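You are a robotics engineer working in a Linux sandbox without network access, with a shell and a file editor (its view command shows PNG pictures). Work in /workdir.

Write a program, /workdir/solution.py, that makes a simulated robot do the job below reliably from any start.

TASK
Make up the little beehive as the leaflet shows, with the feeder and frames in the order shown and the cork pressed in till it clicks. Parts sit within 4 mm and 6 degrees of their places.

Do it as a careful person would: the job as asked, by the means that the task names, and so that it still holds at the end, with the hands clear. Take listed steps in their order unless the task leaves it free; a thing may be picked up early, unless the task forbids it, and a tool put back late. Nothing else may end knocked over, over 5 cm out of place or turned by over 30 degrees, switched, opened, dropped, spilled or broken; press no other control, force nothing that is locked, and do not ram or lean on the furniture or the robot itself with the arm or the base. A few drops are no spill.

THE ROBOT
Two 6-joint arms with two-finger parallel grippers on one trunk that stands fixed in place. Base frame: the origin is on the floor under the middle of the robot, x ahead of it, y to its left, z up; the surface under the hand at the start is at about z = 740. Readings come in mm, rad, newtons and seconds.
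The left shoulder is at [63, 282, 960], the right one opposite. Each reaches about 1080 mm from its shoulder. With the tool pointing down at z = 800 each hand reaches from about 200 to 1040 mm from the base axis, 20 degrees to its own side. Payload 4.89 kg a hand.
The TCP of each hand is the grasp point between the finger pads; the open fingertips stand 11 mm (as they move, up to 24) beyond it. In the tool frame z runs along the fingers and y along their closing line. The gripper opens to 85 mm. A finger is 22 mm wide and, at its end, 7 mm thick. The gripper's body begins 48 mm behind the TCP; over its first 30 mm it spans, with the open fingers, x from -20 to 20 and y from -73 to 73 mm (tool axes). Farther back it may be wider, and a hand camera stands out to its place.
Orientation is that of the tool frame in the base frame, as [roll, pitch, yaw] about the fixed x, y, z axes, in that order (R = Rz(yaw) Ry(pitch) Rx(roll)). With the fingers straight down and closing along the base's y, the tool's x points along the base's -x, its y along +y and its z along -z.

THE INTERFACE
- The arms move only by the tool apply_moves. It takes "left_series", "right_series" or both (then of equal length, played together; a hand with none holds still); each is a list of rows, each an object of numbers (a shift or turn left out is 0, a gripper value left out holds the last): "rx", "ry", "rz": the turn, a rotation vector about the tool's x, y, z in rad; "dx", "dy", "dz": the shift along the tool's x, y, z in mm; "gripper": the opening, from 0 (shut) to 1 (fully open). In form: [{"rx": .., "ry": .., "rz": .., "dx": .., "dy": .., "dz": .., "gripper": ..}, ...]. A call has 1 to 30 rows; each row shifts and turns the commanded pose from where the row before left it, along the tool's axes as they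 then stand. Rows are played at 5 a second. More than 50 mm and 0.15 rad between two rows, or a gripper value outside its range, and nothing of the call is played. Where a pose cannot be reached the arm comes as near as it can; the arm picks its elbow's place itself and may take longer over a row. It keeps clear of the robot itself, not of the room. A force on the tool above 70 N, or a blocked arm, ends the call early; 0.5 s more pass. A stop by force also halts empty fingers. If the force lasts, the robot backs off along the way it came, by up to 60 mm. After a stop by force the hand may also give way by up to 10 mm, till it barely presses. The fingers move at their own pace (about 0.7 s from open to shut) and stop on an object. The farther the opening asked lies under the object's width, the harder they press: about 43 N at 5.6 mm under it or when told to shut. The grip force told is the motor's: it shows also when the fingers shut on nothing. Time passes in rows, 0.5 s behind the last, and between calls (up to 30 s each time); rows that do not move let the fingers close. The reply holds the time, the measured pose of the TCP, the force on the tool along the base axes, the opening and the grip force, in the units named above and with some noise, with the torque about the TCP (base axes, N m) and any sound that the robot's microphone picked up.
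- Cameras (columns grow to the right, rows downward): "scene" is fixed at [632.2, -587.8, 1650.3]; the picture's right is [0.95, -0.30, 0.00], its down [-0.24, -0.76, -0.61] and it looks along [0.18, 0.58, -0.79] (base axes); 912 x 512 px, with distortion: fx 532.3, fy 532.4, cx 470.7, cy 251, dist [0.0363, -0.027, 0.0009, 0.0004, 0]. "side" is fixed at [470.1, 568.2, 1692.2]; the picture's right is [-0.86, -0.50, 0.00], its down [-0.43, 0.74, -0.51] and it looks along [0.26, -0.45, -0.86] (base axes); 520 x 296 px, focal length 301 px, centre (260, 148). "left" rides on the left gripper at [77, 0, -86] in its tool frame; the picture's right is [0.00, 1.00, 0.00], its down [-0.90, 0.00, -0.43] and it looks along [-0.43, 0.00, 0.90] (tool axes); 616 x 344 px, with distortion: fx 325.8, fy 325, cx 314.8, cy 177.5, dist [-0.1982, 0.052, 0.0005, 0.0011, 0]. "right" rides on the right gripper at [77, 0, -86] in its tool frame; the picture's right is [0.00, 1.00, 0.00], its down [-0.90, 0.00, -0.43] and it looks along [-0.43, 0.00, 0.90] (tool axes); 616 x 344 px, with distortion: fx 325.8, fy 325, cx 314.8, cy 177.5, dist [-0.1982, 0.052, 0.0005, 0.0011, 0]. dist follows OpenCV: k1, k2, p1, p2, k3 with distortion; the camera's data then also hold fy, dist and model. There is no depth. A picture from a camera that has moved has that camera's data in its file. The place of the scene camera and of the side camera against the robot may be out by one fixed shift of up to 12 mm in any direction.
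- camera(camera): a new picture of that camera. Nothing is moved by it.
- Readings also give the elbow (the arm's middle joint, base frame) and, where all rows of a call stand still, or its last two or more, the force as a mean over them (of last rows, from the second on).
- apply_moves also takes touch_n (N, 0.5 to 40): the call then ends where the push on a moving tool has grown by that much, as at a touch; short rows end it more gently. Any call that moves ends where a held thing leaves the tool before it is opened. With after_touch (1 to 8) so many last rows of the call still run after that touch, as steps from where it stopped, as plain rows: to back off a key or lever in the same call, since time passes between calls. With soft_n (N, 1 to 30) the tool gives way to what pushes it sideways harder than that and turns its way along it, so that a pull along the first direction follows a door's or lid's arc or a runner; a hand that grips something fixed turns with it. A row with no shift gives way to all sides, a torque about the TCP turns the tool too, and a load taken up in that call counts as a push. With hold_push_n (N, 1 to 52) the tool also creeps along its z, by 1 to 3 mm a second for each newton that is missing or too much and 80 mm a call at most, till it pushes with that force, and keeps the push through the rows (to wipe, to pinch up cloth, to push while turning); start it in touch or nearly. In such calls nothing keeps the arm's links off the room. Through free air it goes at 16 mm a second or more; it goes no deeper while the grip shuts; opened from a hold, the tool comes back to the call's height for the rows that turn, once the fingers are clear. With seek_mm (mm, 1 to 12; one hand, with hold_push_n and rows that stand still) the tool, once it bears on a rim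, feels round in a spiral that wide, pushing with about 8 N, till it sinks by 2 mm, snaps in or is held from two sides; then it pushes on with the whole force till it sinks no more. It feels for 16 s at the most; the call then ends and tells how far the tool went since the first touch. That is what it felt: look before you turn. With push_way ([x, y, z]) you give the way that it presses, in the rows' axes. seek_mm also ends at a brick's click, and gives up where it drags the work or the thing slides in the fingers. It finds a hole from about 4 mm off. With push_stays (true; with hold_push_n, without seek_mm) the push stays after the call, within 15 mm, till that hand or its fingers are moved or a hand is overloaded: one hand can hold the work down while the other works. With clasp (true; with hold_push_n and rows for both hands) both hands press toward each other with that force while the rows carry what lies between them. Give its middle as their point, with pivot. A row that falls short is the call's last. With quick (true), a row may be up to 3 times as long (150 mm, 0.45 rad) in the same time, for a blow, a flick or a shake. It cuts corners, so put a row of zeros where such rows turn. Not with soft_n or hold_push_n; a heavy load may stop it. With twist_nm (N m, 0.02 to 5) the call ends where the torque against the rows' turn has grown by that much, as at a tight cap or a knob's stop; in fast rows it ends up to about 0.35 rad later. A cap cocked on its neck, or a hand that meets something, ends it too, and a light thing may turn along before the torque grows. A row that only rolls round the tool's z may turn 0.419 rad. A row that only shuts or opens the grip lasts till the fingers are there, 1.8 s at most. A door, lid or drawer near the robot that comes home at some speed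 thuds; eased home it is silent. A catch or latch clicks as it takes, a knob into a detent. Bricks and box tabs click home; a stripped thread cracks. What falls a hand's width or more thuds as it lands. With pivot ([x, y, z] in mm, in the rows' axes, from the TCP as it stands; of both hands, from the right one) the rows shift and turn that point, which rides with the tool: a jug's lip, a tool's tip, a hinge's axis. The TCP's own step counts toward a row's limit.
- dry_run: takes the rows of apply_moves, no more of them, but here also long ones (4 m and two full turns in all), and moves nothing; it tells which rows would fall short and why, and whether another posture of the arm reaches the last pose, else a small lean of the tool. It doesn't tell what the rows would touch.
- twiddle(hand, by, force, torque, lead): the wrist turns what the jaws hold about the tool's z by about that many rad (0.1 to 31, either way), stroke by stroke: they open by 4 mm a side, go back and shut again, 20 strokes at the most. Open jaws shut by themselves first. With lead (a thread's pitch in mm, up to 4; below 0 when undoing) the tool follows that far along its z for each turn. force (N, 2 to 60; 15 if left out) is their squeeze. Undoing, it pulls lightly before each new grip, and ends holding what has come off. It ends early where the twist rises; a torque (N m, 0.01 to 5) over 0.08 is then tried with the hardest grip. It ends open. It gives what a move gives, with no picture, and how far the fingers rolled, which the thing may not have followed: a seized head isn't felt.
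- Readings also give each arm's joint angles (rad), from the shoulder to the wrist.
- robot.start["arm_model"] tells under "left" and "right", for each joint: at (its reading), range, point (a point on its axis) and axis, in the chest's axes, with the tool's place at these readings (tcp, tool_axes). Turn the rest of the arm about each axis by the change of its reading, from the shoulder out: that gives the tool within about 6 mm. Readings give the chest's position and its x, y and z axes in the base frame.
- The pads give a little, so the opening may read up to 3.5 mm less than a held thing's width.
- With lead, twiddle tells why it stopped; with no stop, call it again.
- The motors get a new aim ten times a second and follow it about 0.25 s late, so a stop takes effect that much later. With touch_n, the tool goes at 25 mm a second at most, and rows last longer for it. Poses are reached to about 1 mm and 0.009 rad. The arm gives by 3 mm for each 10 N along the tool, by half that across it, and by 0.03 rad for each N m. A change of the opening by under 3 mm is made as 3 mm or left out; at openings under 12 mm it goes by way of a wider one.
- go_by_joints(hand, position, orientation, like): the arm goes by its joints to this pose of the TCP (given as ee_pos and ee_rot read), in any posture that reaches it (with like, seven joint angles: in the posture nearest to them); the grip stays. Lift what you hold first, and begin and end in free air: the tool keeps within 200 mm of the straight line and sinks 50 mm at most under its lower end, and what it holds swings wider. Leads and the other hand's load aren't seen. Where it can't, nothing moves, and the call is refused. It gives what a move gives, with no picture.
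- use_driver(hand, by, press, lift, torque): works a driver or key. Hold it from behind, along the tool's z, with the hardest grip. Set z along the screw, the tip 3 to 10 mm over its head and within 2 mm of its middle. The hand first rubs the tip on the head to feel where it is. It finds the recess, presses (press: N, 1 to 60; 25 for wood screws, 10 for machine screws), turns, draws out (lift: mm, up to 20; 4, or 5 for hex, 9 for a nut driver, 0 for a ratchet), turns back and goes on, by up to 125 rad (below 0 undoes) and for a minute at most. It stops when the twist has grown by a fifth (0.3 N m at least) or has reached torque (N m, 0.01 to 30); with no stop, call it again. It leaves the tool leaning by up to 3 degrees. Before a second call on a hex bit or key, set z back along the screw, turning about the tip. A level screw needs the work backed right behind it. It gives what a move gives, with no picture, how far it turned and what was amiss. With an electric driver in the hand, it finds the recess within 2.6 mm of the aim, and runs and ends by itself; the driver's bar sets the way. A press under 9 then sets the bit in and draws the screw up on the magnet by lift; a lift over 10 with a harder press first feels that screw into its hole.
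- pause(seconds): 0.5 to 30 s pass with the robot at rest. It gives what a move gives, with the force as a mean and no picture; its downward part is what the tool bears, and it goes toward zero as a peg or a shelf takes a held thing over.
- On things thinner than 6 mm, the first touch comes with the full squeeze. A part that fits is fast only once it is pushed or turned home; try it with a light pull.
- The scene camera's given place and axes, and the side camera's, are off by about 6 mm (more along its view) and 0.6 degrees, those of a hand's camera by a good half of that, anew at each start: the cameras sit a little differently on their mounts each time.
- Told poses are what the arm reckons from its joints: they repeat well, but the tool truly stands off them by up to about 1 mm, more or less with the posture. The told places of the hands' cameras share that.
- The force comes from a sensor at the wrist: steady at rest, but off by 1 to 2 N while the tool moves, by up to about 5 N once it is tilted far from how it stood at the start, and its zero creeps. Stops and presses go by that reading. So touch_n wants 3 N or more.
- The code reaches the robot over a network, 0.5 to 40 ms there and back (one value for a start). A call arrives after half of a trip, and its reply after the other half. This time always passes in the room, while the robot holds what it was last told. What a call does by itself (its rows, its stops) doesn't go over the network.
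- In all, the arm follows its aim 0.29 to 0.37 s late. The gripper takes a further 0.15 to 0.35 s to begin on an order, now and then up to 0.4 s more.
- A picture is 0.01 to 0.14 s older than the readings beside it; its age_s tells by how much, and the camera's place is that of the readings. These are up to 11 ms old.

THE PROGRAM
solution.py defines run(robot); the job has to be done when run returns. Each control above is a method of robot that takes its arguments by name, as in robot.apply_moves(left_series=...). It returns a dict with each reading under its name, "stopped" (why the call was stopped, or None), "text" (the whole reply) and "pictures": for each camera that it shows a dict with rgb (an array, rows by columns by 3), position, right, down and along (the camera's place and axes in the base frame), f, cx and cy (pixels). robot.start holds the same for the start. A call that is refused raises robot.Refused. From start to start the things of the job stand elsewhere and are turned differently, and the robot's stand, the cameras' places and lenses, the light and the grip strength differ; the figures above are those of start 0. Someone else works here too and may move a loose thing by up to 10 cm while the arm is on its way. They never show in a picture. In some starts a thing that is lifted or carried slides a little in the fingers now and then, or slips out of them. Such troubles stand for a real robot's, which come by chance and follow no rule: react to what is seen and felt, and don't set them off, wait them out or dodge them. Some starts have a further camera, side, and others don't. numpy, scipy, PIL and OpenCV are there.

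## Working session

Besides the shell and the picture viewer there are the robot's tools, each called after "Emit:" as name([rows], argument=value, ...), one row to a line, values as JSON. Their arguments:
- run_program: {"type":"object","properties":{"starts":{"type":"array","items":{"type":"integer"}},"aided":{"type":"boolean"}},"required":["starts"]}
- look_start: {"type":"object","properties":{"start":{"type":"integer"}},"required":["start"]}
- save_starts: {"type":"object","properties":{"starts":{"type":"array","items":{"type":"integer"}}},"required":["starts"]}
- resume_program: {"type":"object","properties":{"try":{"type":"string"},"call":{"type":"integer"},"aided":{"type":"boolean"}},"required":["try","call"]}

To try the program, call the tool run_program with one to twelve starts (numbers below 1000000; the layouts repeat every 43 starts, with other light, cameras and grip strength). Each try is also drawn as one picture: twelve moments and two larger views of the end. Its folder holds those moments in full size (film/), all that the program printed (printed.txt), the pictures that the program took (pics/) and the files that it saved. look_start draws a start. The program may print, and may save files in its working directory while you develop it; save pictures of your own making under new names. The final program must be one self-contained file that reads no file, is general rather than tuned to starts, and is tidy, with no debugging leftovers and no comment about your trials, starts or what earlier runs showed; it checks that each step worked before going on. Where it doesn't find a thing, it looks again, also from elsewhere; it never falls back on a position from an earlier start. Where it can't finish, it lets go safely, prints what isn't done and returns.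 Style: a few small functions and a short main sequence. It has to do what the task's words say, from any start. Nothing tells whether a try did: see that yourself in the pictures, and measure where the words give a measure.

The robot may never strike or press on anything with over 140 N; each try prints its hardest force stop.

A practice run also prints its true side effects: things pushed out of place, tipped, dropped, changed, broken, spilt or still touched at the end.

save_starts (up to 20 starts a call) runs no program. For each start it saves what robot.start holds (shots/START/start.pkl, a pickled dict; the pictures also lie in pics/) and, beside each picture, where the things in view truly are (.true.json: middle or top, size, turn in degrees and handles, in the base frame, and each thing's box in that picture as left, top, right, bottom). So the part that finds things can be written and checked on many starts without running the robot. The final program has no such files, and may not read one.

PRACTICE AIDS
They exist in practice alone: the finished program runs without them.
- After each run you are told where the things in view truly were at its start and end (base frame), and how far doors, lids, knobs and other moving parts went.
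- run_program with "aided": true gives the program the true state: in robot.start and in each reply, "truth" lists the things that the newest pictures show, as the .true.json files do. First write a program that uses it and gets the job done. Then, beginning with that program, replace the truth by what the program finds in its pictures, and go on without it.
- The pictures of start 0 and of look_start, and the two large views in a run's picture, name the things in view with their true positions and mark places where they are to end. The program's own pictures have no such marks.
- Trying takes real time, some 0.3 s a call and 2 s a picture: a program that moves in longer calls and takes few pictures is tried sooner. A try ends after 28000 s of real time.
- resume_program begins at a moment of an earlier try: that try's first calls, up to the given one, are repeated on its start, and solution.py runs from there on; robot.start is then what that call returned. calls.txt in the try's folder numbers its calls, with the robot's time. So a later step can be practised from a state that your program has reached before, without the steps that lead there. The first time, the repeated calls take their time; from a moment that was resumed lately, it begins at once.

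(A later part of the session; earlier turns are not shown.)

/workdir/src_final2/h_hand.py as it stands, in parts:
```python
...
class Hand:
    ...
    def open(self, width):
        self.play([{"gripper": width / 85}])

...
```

Emit:
resume_program(try="039_start7046", call=153, aided=true)

```text
start 7046: the program ran to its end; ended at 264 s after 1 calls; force stops 0; side effects: none; picture: runs/041_start7046/film.png
truly, at the start (base frame, mm): hive floor middle [711.0, -40.0, 766.0], turned -101.0 degrees; entrance bar middle [963.0, -78.0, 748.0], turned -91.0 degrees; hive body middle [668.0, 340.0, 797.0], turned 94.0 degrees; frame feeder middle [899.0, 244.0, 801.0], turned -85.0 degrees; honey frame middle [890.0, 331.0, 800.0], turned -85.0 degrees; brood frame middle [886.0, 375.0, 800.0], turned -85.0 degrees; brood frame middle [903.0, 200.0, 800.0], turned -85.0 degrees; honey frame middle [894.0, 288.0, 800.0], turned -85.0 degrees; crown board middle [663.0, -331.0, 751.0], turned -96.0 degrees; hive roof middle [912.0, -382.0, 782.0], turned -90.0 degrees; cork stopper middle [876.0, 25.0, 753.0], turned 144.0 degrees; frame holder middle [894.0, 288.0, 793.0], turned -85.0 degrees
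truly, at the end (base frame, mm): hive floor middle [711.0, -40.0, 766.0], turned -101.0 degrees; entrance bar middle [651.0, -29.0, 772.0], turned -101.0 degrees; hive body middle [631.0, 320.0, 797.0], turned 94.0 degrees; frame feeder middle [899.0, 244.0, 801.0], turned -85.0 degrees; honey frame middle [890.0, 331.0, 800.0], turned -85.0 degrees; brood frame middle [886.0, 375.0, 800.0], turned -85.0 degrees; brood frame middle [903.0, 200.0, 800.0], turned -85.0 degrees; honey frame middle [894.0, 288.0, 800.0], turned -85.0 degrees; crown board middle [663.0, -331.0, 751.0], turned -96.0 degrees; hive roof middle [912.0, -382.0, 782.0], turned -90.0 degrees; cork stopper middle [642.0, 156.0, 753.0], turned 171.0 degrees; frame holder middle [894.0, 288.0, 793.0], turned -85.0 degrees
{'stopped': 'stopped in row 7 (left hand): the held thing left the tool; the commanded pose is now the measured one', 't': 263.6, 'left_ee_pos': [600.7, 289.8, 947.4], 'left_ft_force': [0.0, 0.1, 0.1], 'left_opening': 0.0, 'right_ee_pos': [380.0, -540.1, 1120.4], 'right_ft_force': [-0.3, 0.0, 0.6], 'right_opening': 29.9}
```

```bash
cd /workdir && cp final_v2.py solution.py && cmp solution.py runs/039_start7009/solution.py && echo restored
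```

```text
restored
```

```bash
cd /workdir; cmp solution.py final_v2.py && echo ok
```

```text
ok
```

Emit:
run_program(starts=[7013,7016,7019,7023,7026,7030,7032,7035,7039,7044,7048,7051], aided=false)

```text
start 7013: the program ran to its end; ended at 823 s after 451 calls; force stops 0; side effects: none; picture: runs/042_start7013/film.png
truly, at the start (base frame, mm): hive floor middle [715.0, -69.0, 766.0], turned 5.0 degrees; entrance bar middle [892.0, -58.0, 748.0], turned -83.0 degrees; hive body middle [662.0, 214.0, 797.0], turned 94.0 degrees; frame feeder middle [889.0, 186.0, 801.0], turned -80.0 degrees; honey frame middle [874.0, 273.0, 800.0], turned -80.0 degrees; brood frame middle [867.0, 316.0, 800.0], turned -80.0 degrees; brood frame middle [897.0, 143.0, 800.0], turned -80.0 degrees; honey frame middle [882.0, 230.0, 800.0], turned -80.0 degrees; crown board middle [674.0, -405.0, 751.0], turned -97.0 degrees; hive roof middle [901.0, -394.0, 782.0], turned -87.0 degrees; cork stopper middle [976.0, -82.0, 753.0], turned 127.0 degrees; frame holder middle [882.0, 230.0, 793.0], turned -80.0 degrees
truly, at the end (base frame, mm): hive floor middle [674.0, -128.0, 766.0], turned 6.0 degrees; entrance bar middle [679.0, -187.0, 772.0], turned -174.0 degrees; hive body middle [673.0, -111.0, 837.0], turned 6.0 degrees; frame feeder middle [597.0, -118.0, 844.0], turned 6.0 degrees; honey frame middle [635.0, -114.0, 843.0], turned -174.0 degrees; brood frame middle [672.0, -111.0, 843.0], turned -174.0 degrees; brood frame middle [710.0, -107.0, 843.0], turned -174.0 degrees; honey frame middle [748.0, -103.0, 843.0], turned -174.0 degrees; crown board middle [674.0, -110.0, 906.0], turned -174.0 degrees; hive roof middle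 [673.0, -110.0, 929.0], turned -174.0 degrees; cork stopper middle [674.0, -110.0, 919.0], turned 101.0 degrees

start 7016: the program ran to its end; ended at 985 s after 529 calls; force stops 0; side effects: none; picture: runs/042_start7016/film.png
truly, at the start (base frame, mm): hive floor middle [626.0, -154.0, 766.0], turned 85.0 degrees; entrance bar middle [792.0, -192.0, 748.0], turned 85.0 degrees; hive body middle [618.0, 197.0, 797.0], turned -97.0 degrees; frame feeder middle [887.0, -70.0, 787.0], turned -156.0 degrees; honey frame middle [818.0, 212.0, 800.0], turned -89.0 degrees; brood frame middle [817.0, 256.0, 800.0], turned -89.0 degrees; brood frame middle [820.0, 80.0, 800.0], turned -89.0 degrees; honey frame middle [818.0, 168.0, 800.0], turned -89.0 degrees; crown board middle [659.0, -484.0, 751.0], turned -94.0 degrees; hive roof middle [869.0, -447.0, 782.0], turned -91.0 degrees; cork stopper middle [949.0, 66.0, 753.0], turned -91.0 degrees; frame holder middle [818.0, 168.0, 793.0], turned -89.0 degrees
truly, at the end (base frame, mm): hive floor middle [626.0, -154.0, 766.0], turned 85.0 degrees; entrance bar middle [685.0, -159.0, 772.0], turned 85.0 degrees; hive body middle [609.0, -152.0, 837.0], turned -95.0 degrees; frame feeder middle [603.0, -228.0, 844.0], turned -94.0 degrees; honey frame middle [606.0, -190.0, 843.0], turned -95.0 degrees; brood frame middle [610.0, -152.0, 843.0], turned -95.0 degrees; brood frame middle [612.0, -114.0, 843.0], turned -95.0 degrees; honey frame middle [615.0, -77.0, 843.0], turned -95.0 degrees; crown board middle [609.0, -152.0, 906.0], turned -95.0 degrees; hive roof middle [609.0, -151.0, 929.0], turned -94.0 degrees; cork stopper middle [609.0, -152.0, 919.0], turned -124.0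 degrees

start 7019: the program ran to its end; ended at 1005 s after 523 calls; force stops 0; side effects: none; picture: runs/042_start7019/film.png
truly, at the start (base frame, mm): hive floor middle [754.0, -77.0, 766.0], turned -100.0 degrees; entrance bar middle [904.0, -62.0, 748.0], turned -91.0 degrees; hive body middle [721.0, 249.0, 797.0], turned -89.0 degrees; frame feeder middle [928.0, 206.0, 801.0], turned -92.0 degrees; honey frame middle [931.0, 294.0, 800.0], turned -92.0 degrees; brood frame middle [932.0, 338.0, 800.0], turned -92.0 degrees; brood frame middle [927.0, 162.0, 800.0], turned -92.0 degrees; honey frame middle [930.0, 250.0, 800.0], turned -92.0 degrees; crown board middle [744.0, -409.0, 751.0], turned -97.0 degrees; hive roof middle [958.0, -402.0, 782.0], turned -90.0 degrees; cork stopper middle [1003.0, -94.0, 753.0], turned 42.0 degrees; frame holder middle [930.0, 250.0, 793.0], turned -92.0 degrees
truly, at the end (base frame, mm): hive floor middle [754.0, -77.0, 766.0], turned -100.0 degrees; entrance bar middle [695.0, -67.0, 772.0], turned -100.0 degrees; hive body middle [771.0, -79.0, 837.0], turned -100.0 degrees; frame feeder middle [783.0, -3.0, 844.0], turned -100.0 degrees; honey frame middle [758.0, -153.0, 843.0], turned -100.0 degrees; brood frame middle [771.0, -78.0, 843.0], turned -99.0 degrees; brood frame middle [765.0, -116.0, 843.0], turned -100.0 degrees; honey frame middle [777.0, -41.0, 843.0], turned -99.0 degrees; crown board middle [772.0, -80.0, 906.0], turned -100.0 degrees; hive roof middle [771.0, -79.0, 929.0], turned 81.0 degrees; cork stopper middle [772.0, -80.0, 919.0], turned 126.0 degrees

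start 7023: the program ran to its end; ended at 934 s after 488 calls; force stops 0; side effects: none; picture: runs/042_start7023/film.png
truly, at the start (base frame, mm): hive floor middle [651.0, -132.0, 766.0], turned -82.0 degrees; entrance bar middle [868.0, -68.0, 748.0], turned 138.0 degrees; hive body middle [622.0, 199.0, 797.0], turned -90.0 degrees; frame feeder middle [844.0, 145.0, 801.0], turned -82.0 degrees; honey frame middle [831.0, 232.0, 800.0], turned -82.0 degrees; brood frame middle [825.0, 275.0, 800.0], turned -82.0 degrees; brood frame middle [850.0, 101.0, 800.0], turned -82.0 degrees; honey frame middle [837.0, 188.0, 800.0], turned -82.0 degrees; crown board middle [631.0, -442.0, 751.0], turned -75.0 degrees; hive roof middle [864.0, -432.0, 782.0], turned -92.0 degrees; cork stopper middle [876.0, -195.0, 753.0], turned 104.0 degrees; frame holder middle [837.0, 188.0, 793.0], turned -82.0 degrees
truly, at the end (base frame, mm): hive floor middle [650.0, -133.0, 766.0], turned -82.0 degrees; entrance bar middle [592.0, -142.0, 772.0], turned -82.0 degrees; hive body middle [667.0, -131.0, 837.0], turned -82.0 degrees; frame feeder middle [656.0, -56.0, 844.0], turned 98.0 degrees; honey frame middle [661.0, -94.0, 843.0], turned 98.0 degrees; brood frame middle [666.0, -130.0, 843.0], turned -82.0 degrees; brood frame middle [671.0, -168.0, 843.0], turned -82.0 degrees; honey frame middle [678.0, -206.0, 843.0], turned -82.0 degrees; crown board middle [668.0, -132.0, 906.0], turned 98.0 degrees; hive roof middle [667.0, -131.0, 929.0], turned -82.0 degrees; cork stopper middle [668.0, -132.0, 919.0], turned 142.0 degrees

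start 7026: the program ran to its end; ended at 1016 s after 555 calls; force stops 0; side effects: none; picture: runs/042_start7026/film.png
truly, at the start (base frame, mm): hive floor middle [699.0, -59.0, 766.0], turned -5.0 degrees; entrance bar middle [985.0, -5.0, 748.0], turned 115.0 degrees; hive body middle [674.0, 200.0, 797.0], turned -99.0 degrees; frame feeder middle [938.0, 41.0, 787.0], turned -155.0 degrees; honey frame middle [884.0, 306.0, 800.0], turned -89.0 degrees; brood frame middle [883.0, 350.0, 800.0], turned -89.0 degrees; brood frame middle [885.0, 174.0, 800.0], turned -89.0 degrees; honey frame middle [884.0, 262.0, 800.0], turned -89.0 degrees; crown board middle [652.0, -333.0, 751.0], turned -94.0 degrees; hive roof middle [890.0, -380.0, 782.0], turned 104.0 degrees; cork stopper middle [870.0, -122.0, 753.0], turned 15.0 degrees; frame holder middle [884.0, 262.0, 793.0], turned -89.0 degrees
truly, at the end (base frame, mm): hive floor middle [699.0, -59.0, 766.0], turned -5.0 degrees; entrance bar middle [693.0, -117.0, 772.0], turned -4.0 degrees; hive body middle [700.0, -42.0, 837.0], turned 175.0 degrees; frame feeder middle [624.0, -35.0, 844.0], turned 175.0 degrees; honey frame middle [661.0, -38.0, 843.0], turned 175.0 degrees; brood frame middle [699.0, -42.0, 843.0], turned 175.0 degrees; brood frame middle [737.0, -45.0, 843.0], turned 175.0 degrees; honey frame middle [775.0, -48.0, 843.0], turned 175.0 degrees; crown board middle [700.0, -42.0, 906.0], turned 175.0 degrees; hive roof middle [700.0, -42.0, 929.0], turned 175.0 degrees; cork stopper middle [700.0, -42.0, 919.0], turned 161.0 degrees

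start 7030: the program ran to its end; ended at 916 s after 499 calls; force stops 0; side effects: none; picture: runs/042_start7030/film.png
truly, at the start (base frame, mm): hive floor middle [618.0, 39.0, 766.0], turned -89.0 degrees; entrance bar middle [814.0, 77.0, 748.0], turned -101.0 degrees; hive body middle [561.0, 319.0, 797.0], turned -94.0 degrees; frame feeder middle [787.0, 301.0, 801.0], turned -88.0 degrees; honey frame middle [784.0, 389.0, 800.0], turned -88.0 degrees; brood frame middle [782.0, 433.0, 800.0], turned -88.0 degrees; brood frame middle [788.0, 257.0, 800.0], turned -88.0 degrees; honey frame middle [785.0, 345.0, 800.0], turned -88.0 degrees; crown board middle [566.0, -229.0, 751.0], turned -94.0 degrees; hive roof middle [789.0, -297.0, 782.0], turned -92.0 degrees; cork stopper middle [782.0, -99.0, 753.0], turned 120.0 degrees; frame holder middle [785.0, 345.0, 793.0], turned -88.0 degrees
truly, at the end (base frame, mm): hive floor middle [618.0, 39.0, 766.0], turned -89.0 degrees; entrance bar middle [558.0, 38.0, 772.0], turned -90.0 degrees; hive body middle [634.0, 38.0, 837.0], turned -89.0 degrees; frame feeder middle [634.0, 114.0, 844.0], turned -90.0 degrees; honey frame middle [633.0, 76.0, 843.0], turned -89.0 degrees; brood frame middle [634.0, 0.0, 843.0], turned -89.0 degrees; brood frame middle [633.0, 38.0, 843.0], turned -90.0 degrees; honey frame middle [635.0, -37.0, 843.0], turned -89.0 degrees; crown board middle [635.0, 37.0, 906.0], turned 90.0 degrees; hive roof middle [636.0, 37.0, 929.0], turned -90.0 degrees; cork stopper middle [635.0, 37.0, 919.0], turned 119.0 degrees

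start 7032: the program ran to its end; ended at 1017 s after 541 calls; force stops 0; side effects: none; picture: runs/042_start7032/film.png
truly, at the start (base frame, mm): hive floor middle [572.0, -90.0, 766.0], turned 179.0 degrees; entrance bar middle [754.0, -44.0, 748.0], turned -89.0 degrees; hive body middle [521.0, 235.0, 797.0], turned -93.0 degrees; frame feeder middle [819.0, -19.0, 751.0], turned -178.0 degrees; honey frame middle [723.0, 271.0, 800.0], turned -94.0 degrees; brood frame middle [726.0, 315.0, 800.0], turned -94.0 degrees; brood frame middle [714.0, 139.0, 800.0], turned -94.0 degrees; honey frame middle [720.0, 227.0, 800.0], turned -94.0 degrees; crown board middle [516.0, -338.0, 751.0], turned 88.0 degrees; hive roof middle [739.0, -401.0, 782.0], turned -96.0 degrees; cork stopper middle [800.0, -215.0, 753.0], turned -82.0 degrees; frame holder middle [720.0, 227.0, 793.0], turned -94.0 degrees; hive leaflet middle [980.0, -103.0, 873.0], turned -88.0 degrees
truly, at the end (base frame, mm): hive floor middle [572.0, -90.0, 766.0], turned 179.0 degrees; entrance bar middle [574.0, -30.0, 772.0], turned 179.0 degrees; hive body middle [571.0, -107.0, 837.0], turned 179.0 degrees; frame feeder middle [647.0, -108.0, 844.0], turned -1.0 degrees; honey frame middle [609.0, -108.0, 843.0], turned 179.0 degrees; brood frame middle [533.0, -106.0, 843.0], turned -1.0 degrees; brood frame middle [572.0, -107.0, 843.0], turned 179.0 degrees; honey frame middle [496.0, -105.0, 843.0], turned 179.0 degrees; crown board middle [572.0, -106.0, 906.0], turned -1.0 degrees; hive roof middle [572.0, -107.0, 929.0], turned 179.0 degrees; cork stopper middle [572.0, -106.0, 919.0], turned 158.0 degrees

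start 7035: the program ran to its end; ended at 1041 s after 580 calls; force stops 0; side effects: none; picture: runs/042_start7035/film.png
truly, at the start (base frame, mm): hive floor middle [663.0, -4.0, 766.0], turned -93.0 degrees; entrance bar middle [844.0, 34.0, 748.0], turned -71.0 degrees; hive body middle [553.0, 332.0, 797.0], turned -91.0 degrees; frame feeder middle [754.0, 466.0, 794.0], turned -139.0 degrees; honey frame middle [775.0, 327.0, 800.0], turned -89.0 degrees; brood frame middle [774.0, 371.0, 800.0], turned -89.0 degrees; brood frame middle [778.0, 195.0, 800.0], turned -89.0 degrees; honey frame middle [776.0, 283.0, 800.0], turned -89.0 degrees; crown board middle [589.0, -297.0, 751.0], turned -93.0 degrees; hive roof middle [804.0, -335.0, 782.0], turned -95.0 degrees; cork stopper middle [822.0, -99.0, 753.0], turned -92.0 degrees; frame holder middle [776.0, 283.0, 793.0], turned -89.0 degrees
truly, at the end (base frame, mm): hive floor middle [663.0, -4.0, 766.0], turned -93.0 degrees; entrance bar middle [604.0, -1.0, 772.0], turned -92.0 degrees; hive body middle [679.0, -5.0, 837.0], turned -92.0 degrees; frame feeder middle [683.0, 71.0, 844.0], turned -92.0 degrees; honey frame middle [681.0, 33.0, 843.0], turned -92.0 degrees; brood frame middle [678.0, -42.0, 843.0], turned -92.0 degrees; brood frame middle [679.0, -5.0, 843.0], turned -92.0 degrees; honey frame middle [675.0, -81.0, 843.0], turned 88.0 degrees; crown board middle [680.0, -5.0, 906.0], turned 88.0 degrees; hive roof middle [680.0, -6.0, 929.0], turned -92.0 degrees; cork stopper middle [680.0, -5.0, 919.0], turned -64.0 degrees

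start 7039: the program ran to its end; ended at 914 s after 506 calls; force stops 0; side effects: none; picture: runs/042_start7039/film.png
truly, at the start (base frame, mm): hive floor middle [769.0, -42.0, 766.0], turned 92.0 degrees; entrance bar middle [925.0, -19.0, 748.0], turned -81.0 degrees; hive body middle [668.0, 227.0, 797.0], turned -91.0 degrees; frame feeder middle [879.0, 222.0, 801.0], turned -103.0 degrees; honey frame middle [899.0, 308.0, 800.0], turned -103.0 degrees; brood frame middle [909.0, 351.0, 800.0], turned -103.0 degrees; brood frame middle [869.0, 179.0, 800.0], turned -103.0 degrees; honey frame middle [889.0, 265.0, 800.0], turned -103.0 degrees; crown board middle [679.0, -425.0, 751.0], turned -96.0 degrees; hive roof middle [900.0, -382.0, 782.0], turned -88.0 degrees; cork stopper middle [985.0, -107.0, 753.0], turned 20.0 degrees
truly, at the end (base frame, mm): hive floor middle [769.0, -42.0, 766.0], turned 92.0 degrees; entrance bar middle [828.0, -40.0, 772.0], turned -88.0 degrees; hive body middle [751.0, -44.0, 837.0], turned -88.0 degrees; frame feeder middle [753.0, -120.0, 844.0], turned -88.0 degrees; honey frame middle [748.0, 32.0, 843.0], turned 92.0 degrees; brood frame middle [750.0, -6.0, 843.0], turned -88.0 degrees; brood frame middle [751.0, -44.0, 843.0], turned -88.0 degrees; honey frame middle [752.0, -82.0, 843.0], turned -88.0 degrees; crown board middle [752.0, -44.0, 906.0], turned -88.0 degrees; hive roof middle [752.0, -45.0, 929.0], turned -88.0 degrees; cork stopper middle [752.0, -44.0, 919.0], turned -8.0 degrees

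start 7044: the program ran to its end; ended at 1221 s after 650 calls; force stops 0; side effects: none; picture: runs/042_start7044/film.png
truly, at the start (base frame, mm): hive floor middle [602.0, -25.0, 766.0], turned -98.0 degrees; entrance bar middle [789.0, 28.0, 748.0], turned -66.0 degrees; hive body middle [567.0, 365.0, 797.0], turned -89.0 degrees; frame feeder middle [863.0, 78.0, 751.0], turned -153.0 degrees; honey frame middle [757.0, 317.0, 800.0], turned -90.0 degrees; brood frame middle [757.0, 361.0, 800.0], turned -90.0 degrees; brood frame middle [756.0, 185.0, 800.0], turned -90.0 degrees; honey frame middle [756.0, 273.0, 800.0], turned -90.0 degrees; crown board middle [579.0, -349.0, 751.0], turned -88.0 degrees; hive roof middle [792.0, -382.0, 782.0], turned -95.0 degrees; cork stopper middle [883.0, -92.0, 753.0], turned 164.0 degrees; frame holder middle [756.0, 273.0, 793.0], turned -90.0 degrees
truly, at the end (base frame, mm): hive floor middle [602.0, -25.0, 766.0], turned -98.0 degrees; entrance bar middle [545.0, -16.0, 772.0], turned -99.0 degrees; hive body middle [619.0, -27.0, 837.0], turned -99.0 degrees; frame feeder middle [631.0, 48.0, 844.0], turned 81.0 degrees; honey frame middle [625.0, 10.0, 843.0], turned -98.0 degrees; brood frame middle [613.0, -65.0, 843.0], turned -99.0 degrees; brood frame middle [619.0, -27.0, 843.0], turned -99.0 degrees; honey frame middle [608.0, -103.0, 843.0], turned -99.0 degrees; crown board middle [621.0, -28.0, 906.0], turned 81.0 degrees; hive roof middle [619.0, -28.0, 929.0], turned 81.0 degrees; cork stopper middle [621.0, -28.0, 919.0], turned 36.0 degrees

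start 7048: the program ran to its end; ended at 831 s after 450 calls; force stops 0; side effects: none; picture: runs/042_start7048/film.png
truly, at the start (base frame, mm): hive floor middle [623.0, 25.0, 766.0], turned -11.0 degrees; entrance bar middle [811.0, 47.0, 748.0], turned -91.0 degrees; hive body middle [582.0, 315.0, 797.0], turned 86.0 degrees; frame feeder middle [772.0, 260.0, 801.0], turned -91.0 degrees; honey frame middle [774.0, 348.0, 800.0], turned -91.0 degrees; brood frame middle [776.0, 392.0, 800.0], turned -91.0 degrees; brood frame middle [771.0, 217.0, 800.0], turned -91.0 degrees; honey frame middle [773.0, 304.0, 800.0], turned -91.0 degrees; crown board middle [571.0, -362.0, 751.0], turned -80.0 degrees; hive roof middle [804.0, -351.0, 782.0], turned -83.0 degrees; cork stopper middle [823.0, -130.0, 753.0], turned -36.0 degrees; hive leaflet middle [1043.0, -77.0, 873.0], turned -89.0 degrees
truly, at the end (base frame, mm): hive floor middle [623.0, 25.0, 766.0], turned -11.0 degrees; entrance bar middle [612.0, -34.0, 772.0], turned 169.0 degrees; hive body middle [626.0, 41.0, 837.0], turned -11.0 degrees; frame feeder middle [551.0, 54.0, 844.0], turned -11.0 degrees; honey frame middle [588.0, 48.0, 843.0], turned -10.0 degrees; brood frame middle [662.0, 34.0, 843.0], turned -11.0 degrees; brood frame middle [625.0, 41.0, 843.0], turned 169.0 degrees; honey frame middle [700.0, 26.0, 843.0], turned 169.0 degrees; crown board middle [626.0, 40.0, 906.0], turned 169.0 degrees; hive roof middle [627.0, 40.0, 929.0], turned 169.0 degrees; cork stopper middle [626.0, 40.0, 919.0], turned 103.0 degrees

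start 7051: the program ran to its end; ended at 1098 s after 609 calls; force stops 0; side effects: none; picture: runs/042_start7051/film.png
truly, at the start (base frame, mm): hive floor middle [677.0, 26.0, 766.0], turned -82.0 degrees; entrance bar middle [882.0, 3.0, 748.0], turned -93.0 degrees; hive body middle [644.0, 337.0, 797.0], turned -87.0 degrees; frame feeder middle [887.0, 276.0, 801.0], turned -88.0 degrees; honey frame middle [884.0, 364.0, 800.0], turned -88.0 degrees; brood frame middle [882.0, 408.0, 800.0], turned -88.0 degrees; brood frame middle [889.0, 232.0, 800.0], turned -88.0 degrees; honey frame middle [886.0, 320.0, 800.0], turned -88.0 degrees; crown board middle [631.0, -336.0, 751.0], turned 87.0 degrees; hive roof middle [864.0, -266.0, 782.0], turned -87.0 degrees; cork stopper middle [717.0, -165.0, 753.0], turned 171.0 degrees; frame holder middle [886.0, 320.0, 793.0], turned -88.0 degrees
truly, at the end (base frame, mm): hive floor middle [677.0, 26.0, 766.0], turned -82.0 degrees; entrance bar middle [618.0, 17.0, 772.0], turned -82.0 degrees; hive body middle [693.0, 29.0, 837.0], turned -82.0 degrees; frame feeder middle [683.0, 104.0, 844.0], turned -82.0 degrees; honey frame middle [688.0, 66.0, 843.0], turned -82.0 degrees; brood frame middle [698.0, -10.0, 843.0], turned -82.0 degrees; brood frame middle [693.0, 28.0, 843.0], turned -82.0 degrees; honey frame middle [703.0, -46.0, 843.0], turned 98.0 degrees; crown board middle [694.0, 28.0, 906.0], turned 98.0 degrees; hive roof middle [693.0, 28.0, 929.0], turned -82.0 degrees; cork stopper middle [694.0, 28.0, 919.0], turned 77.0 degrees
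```

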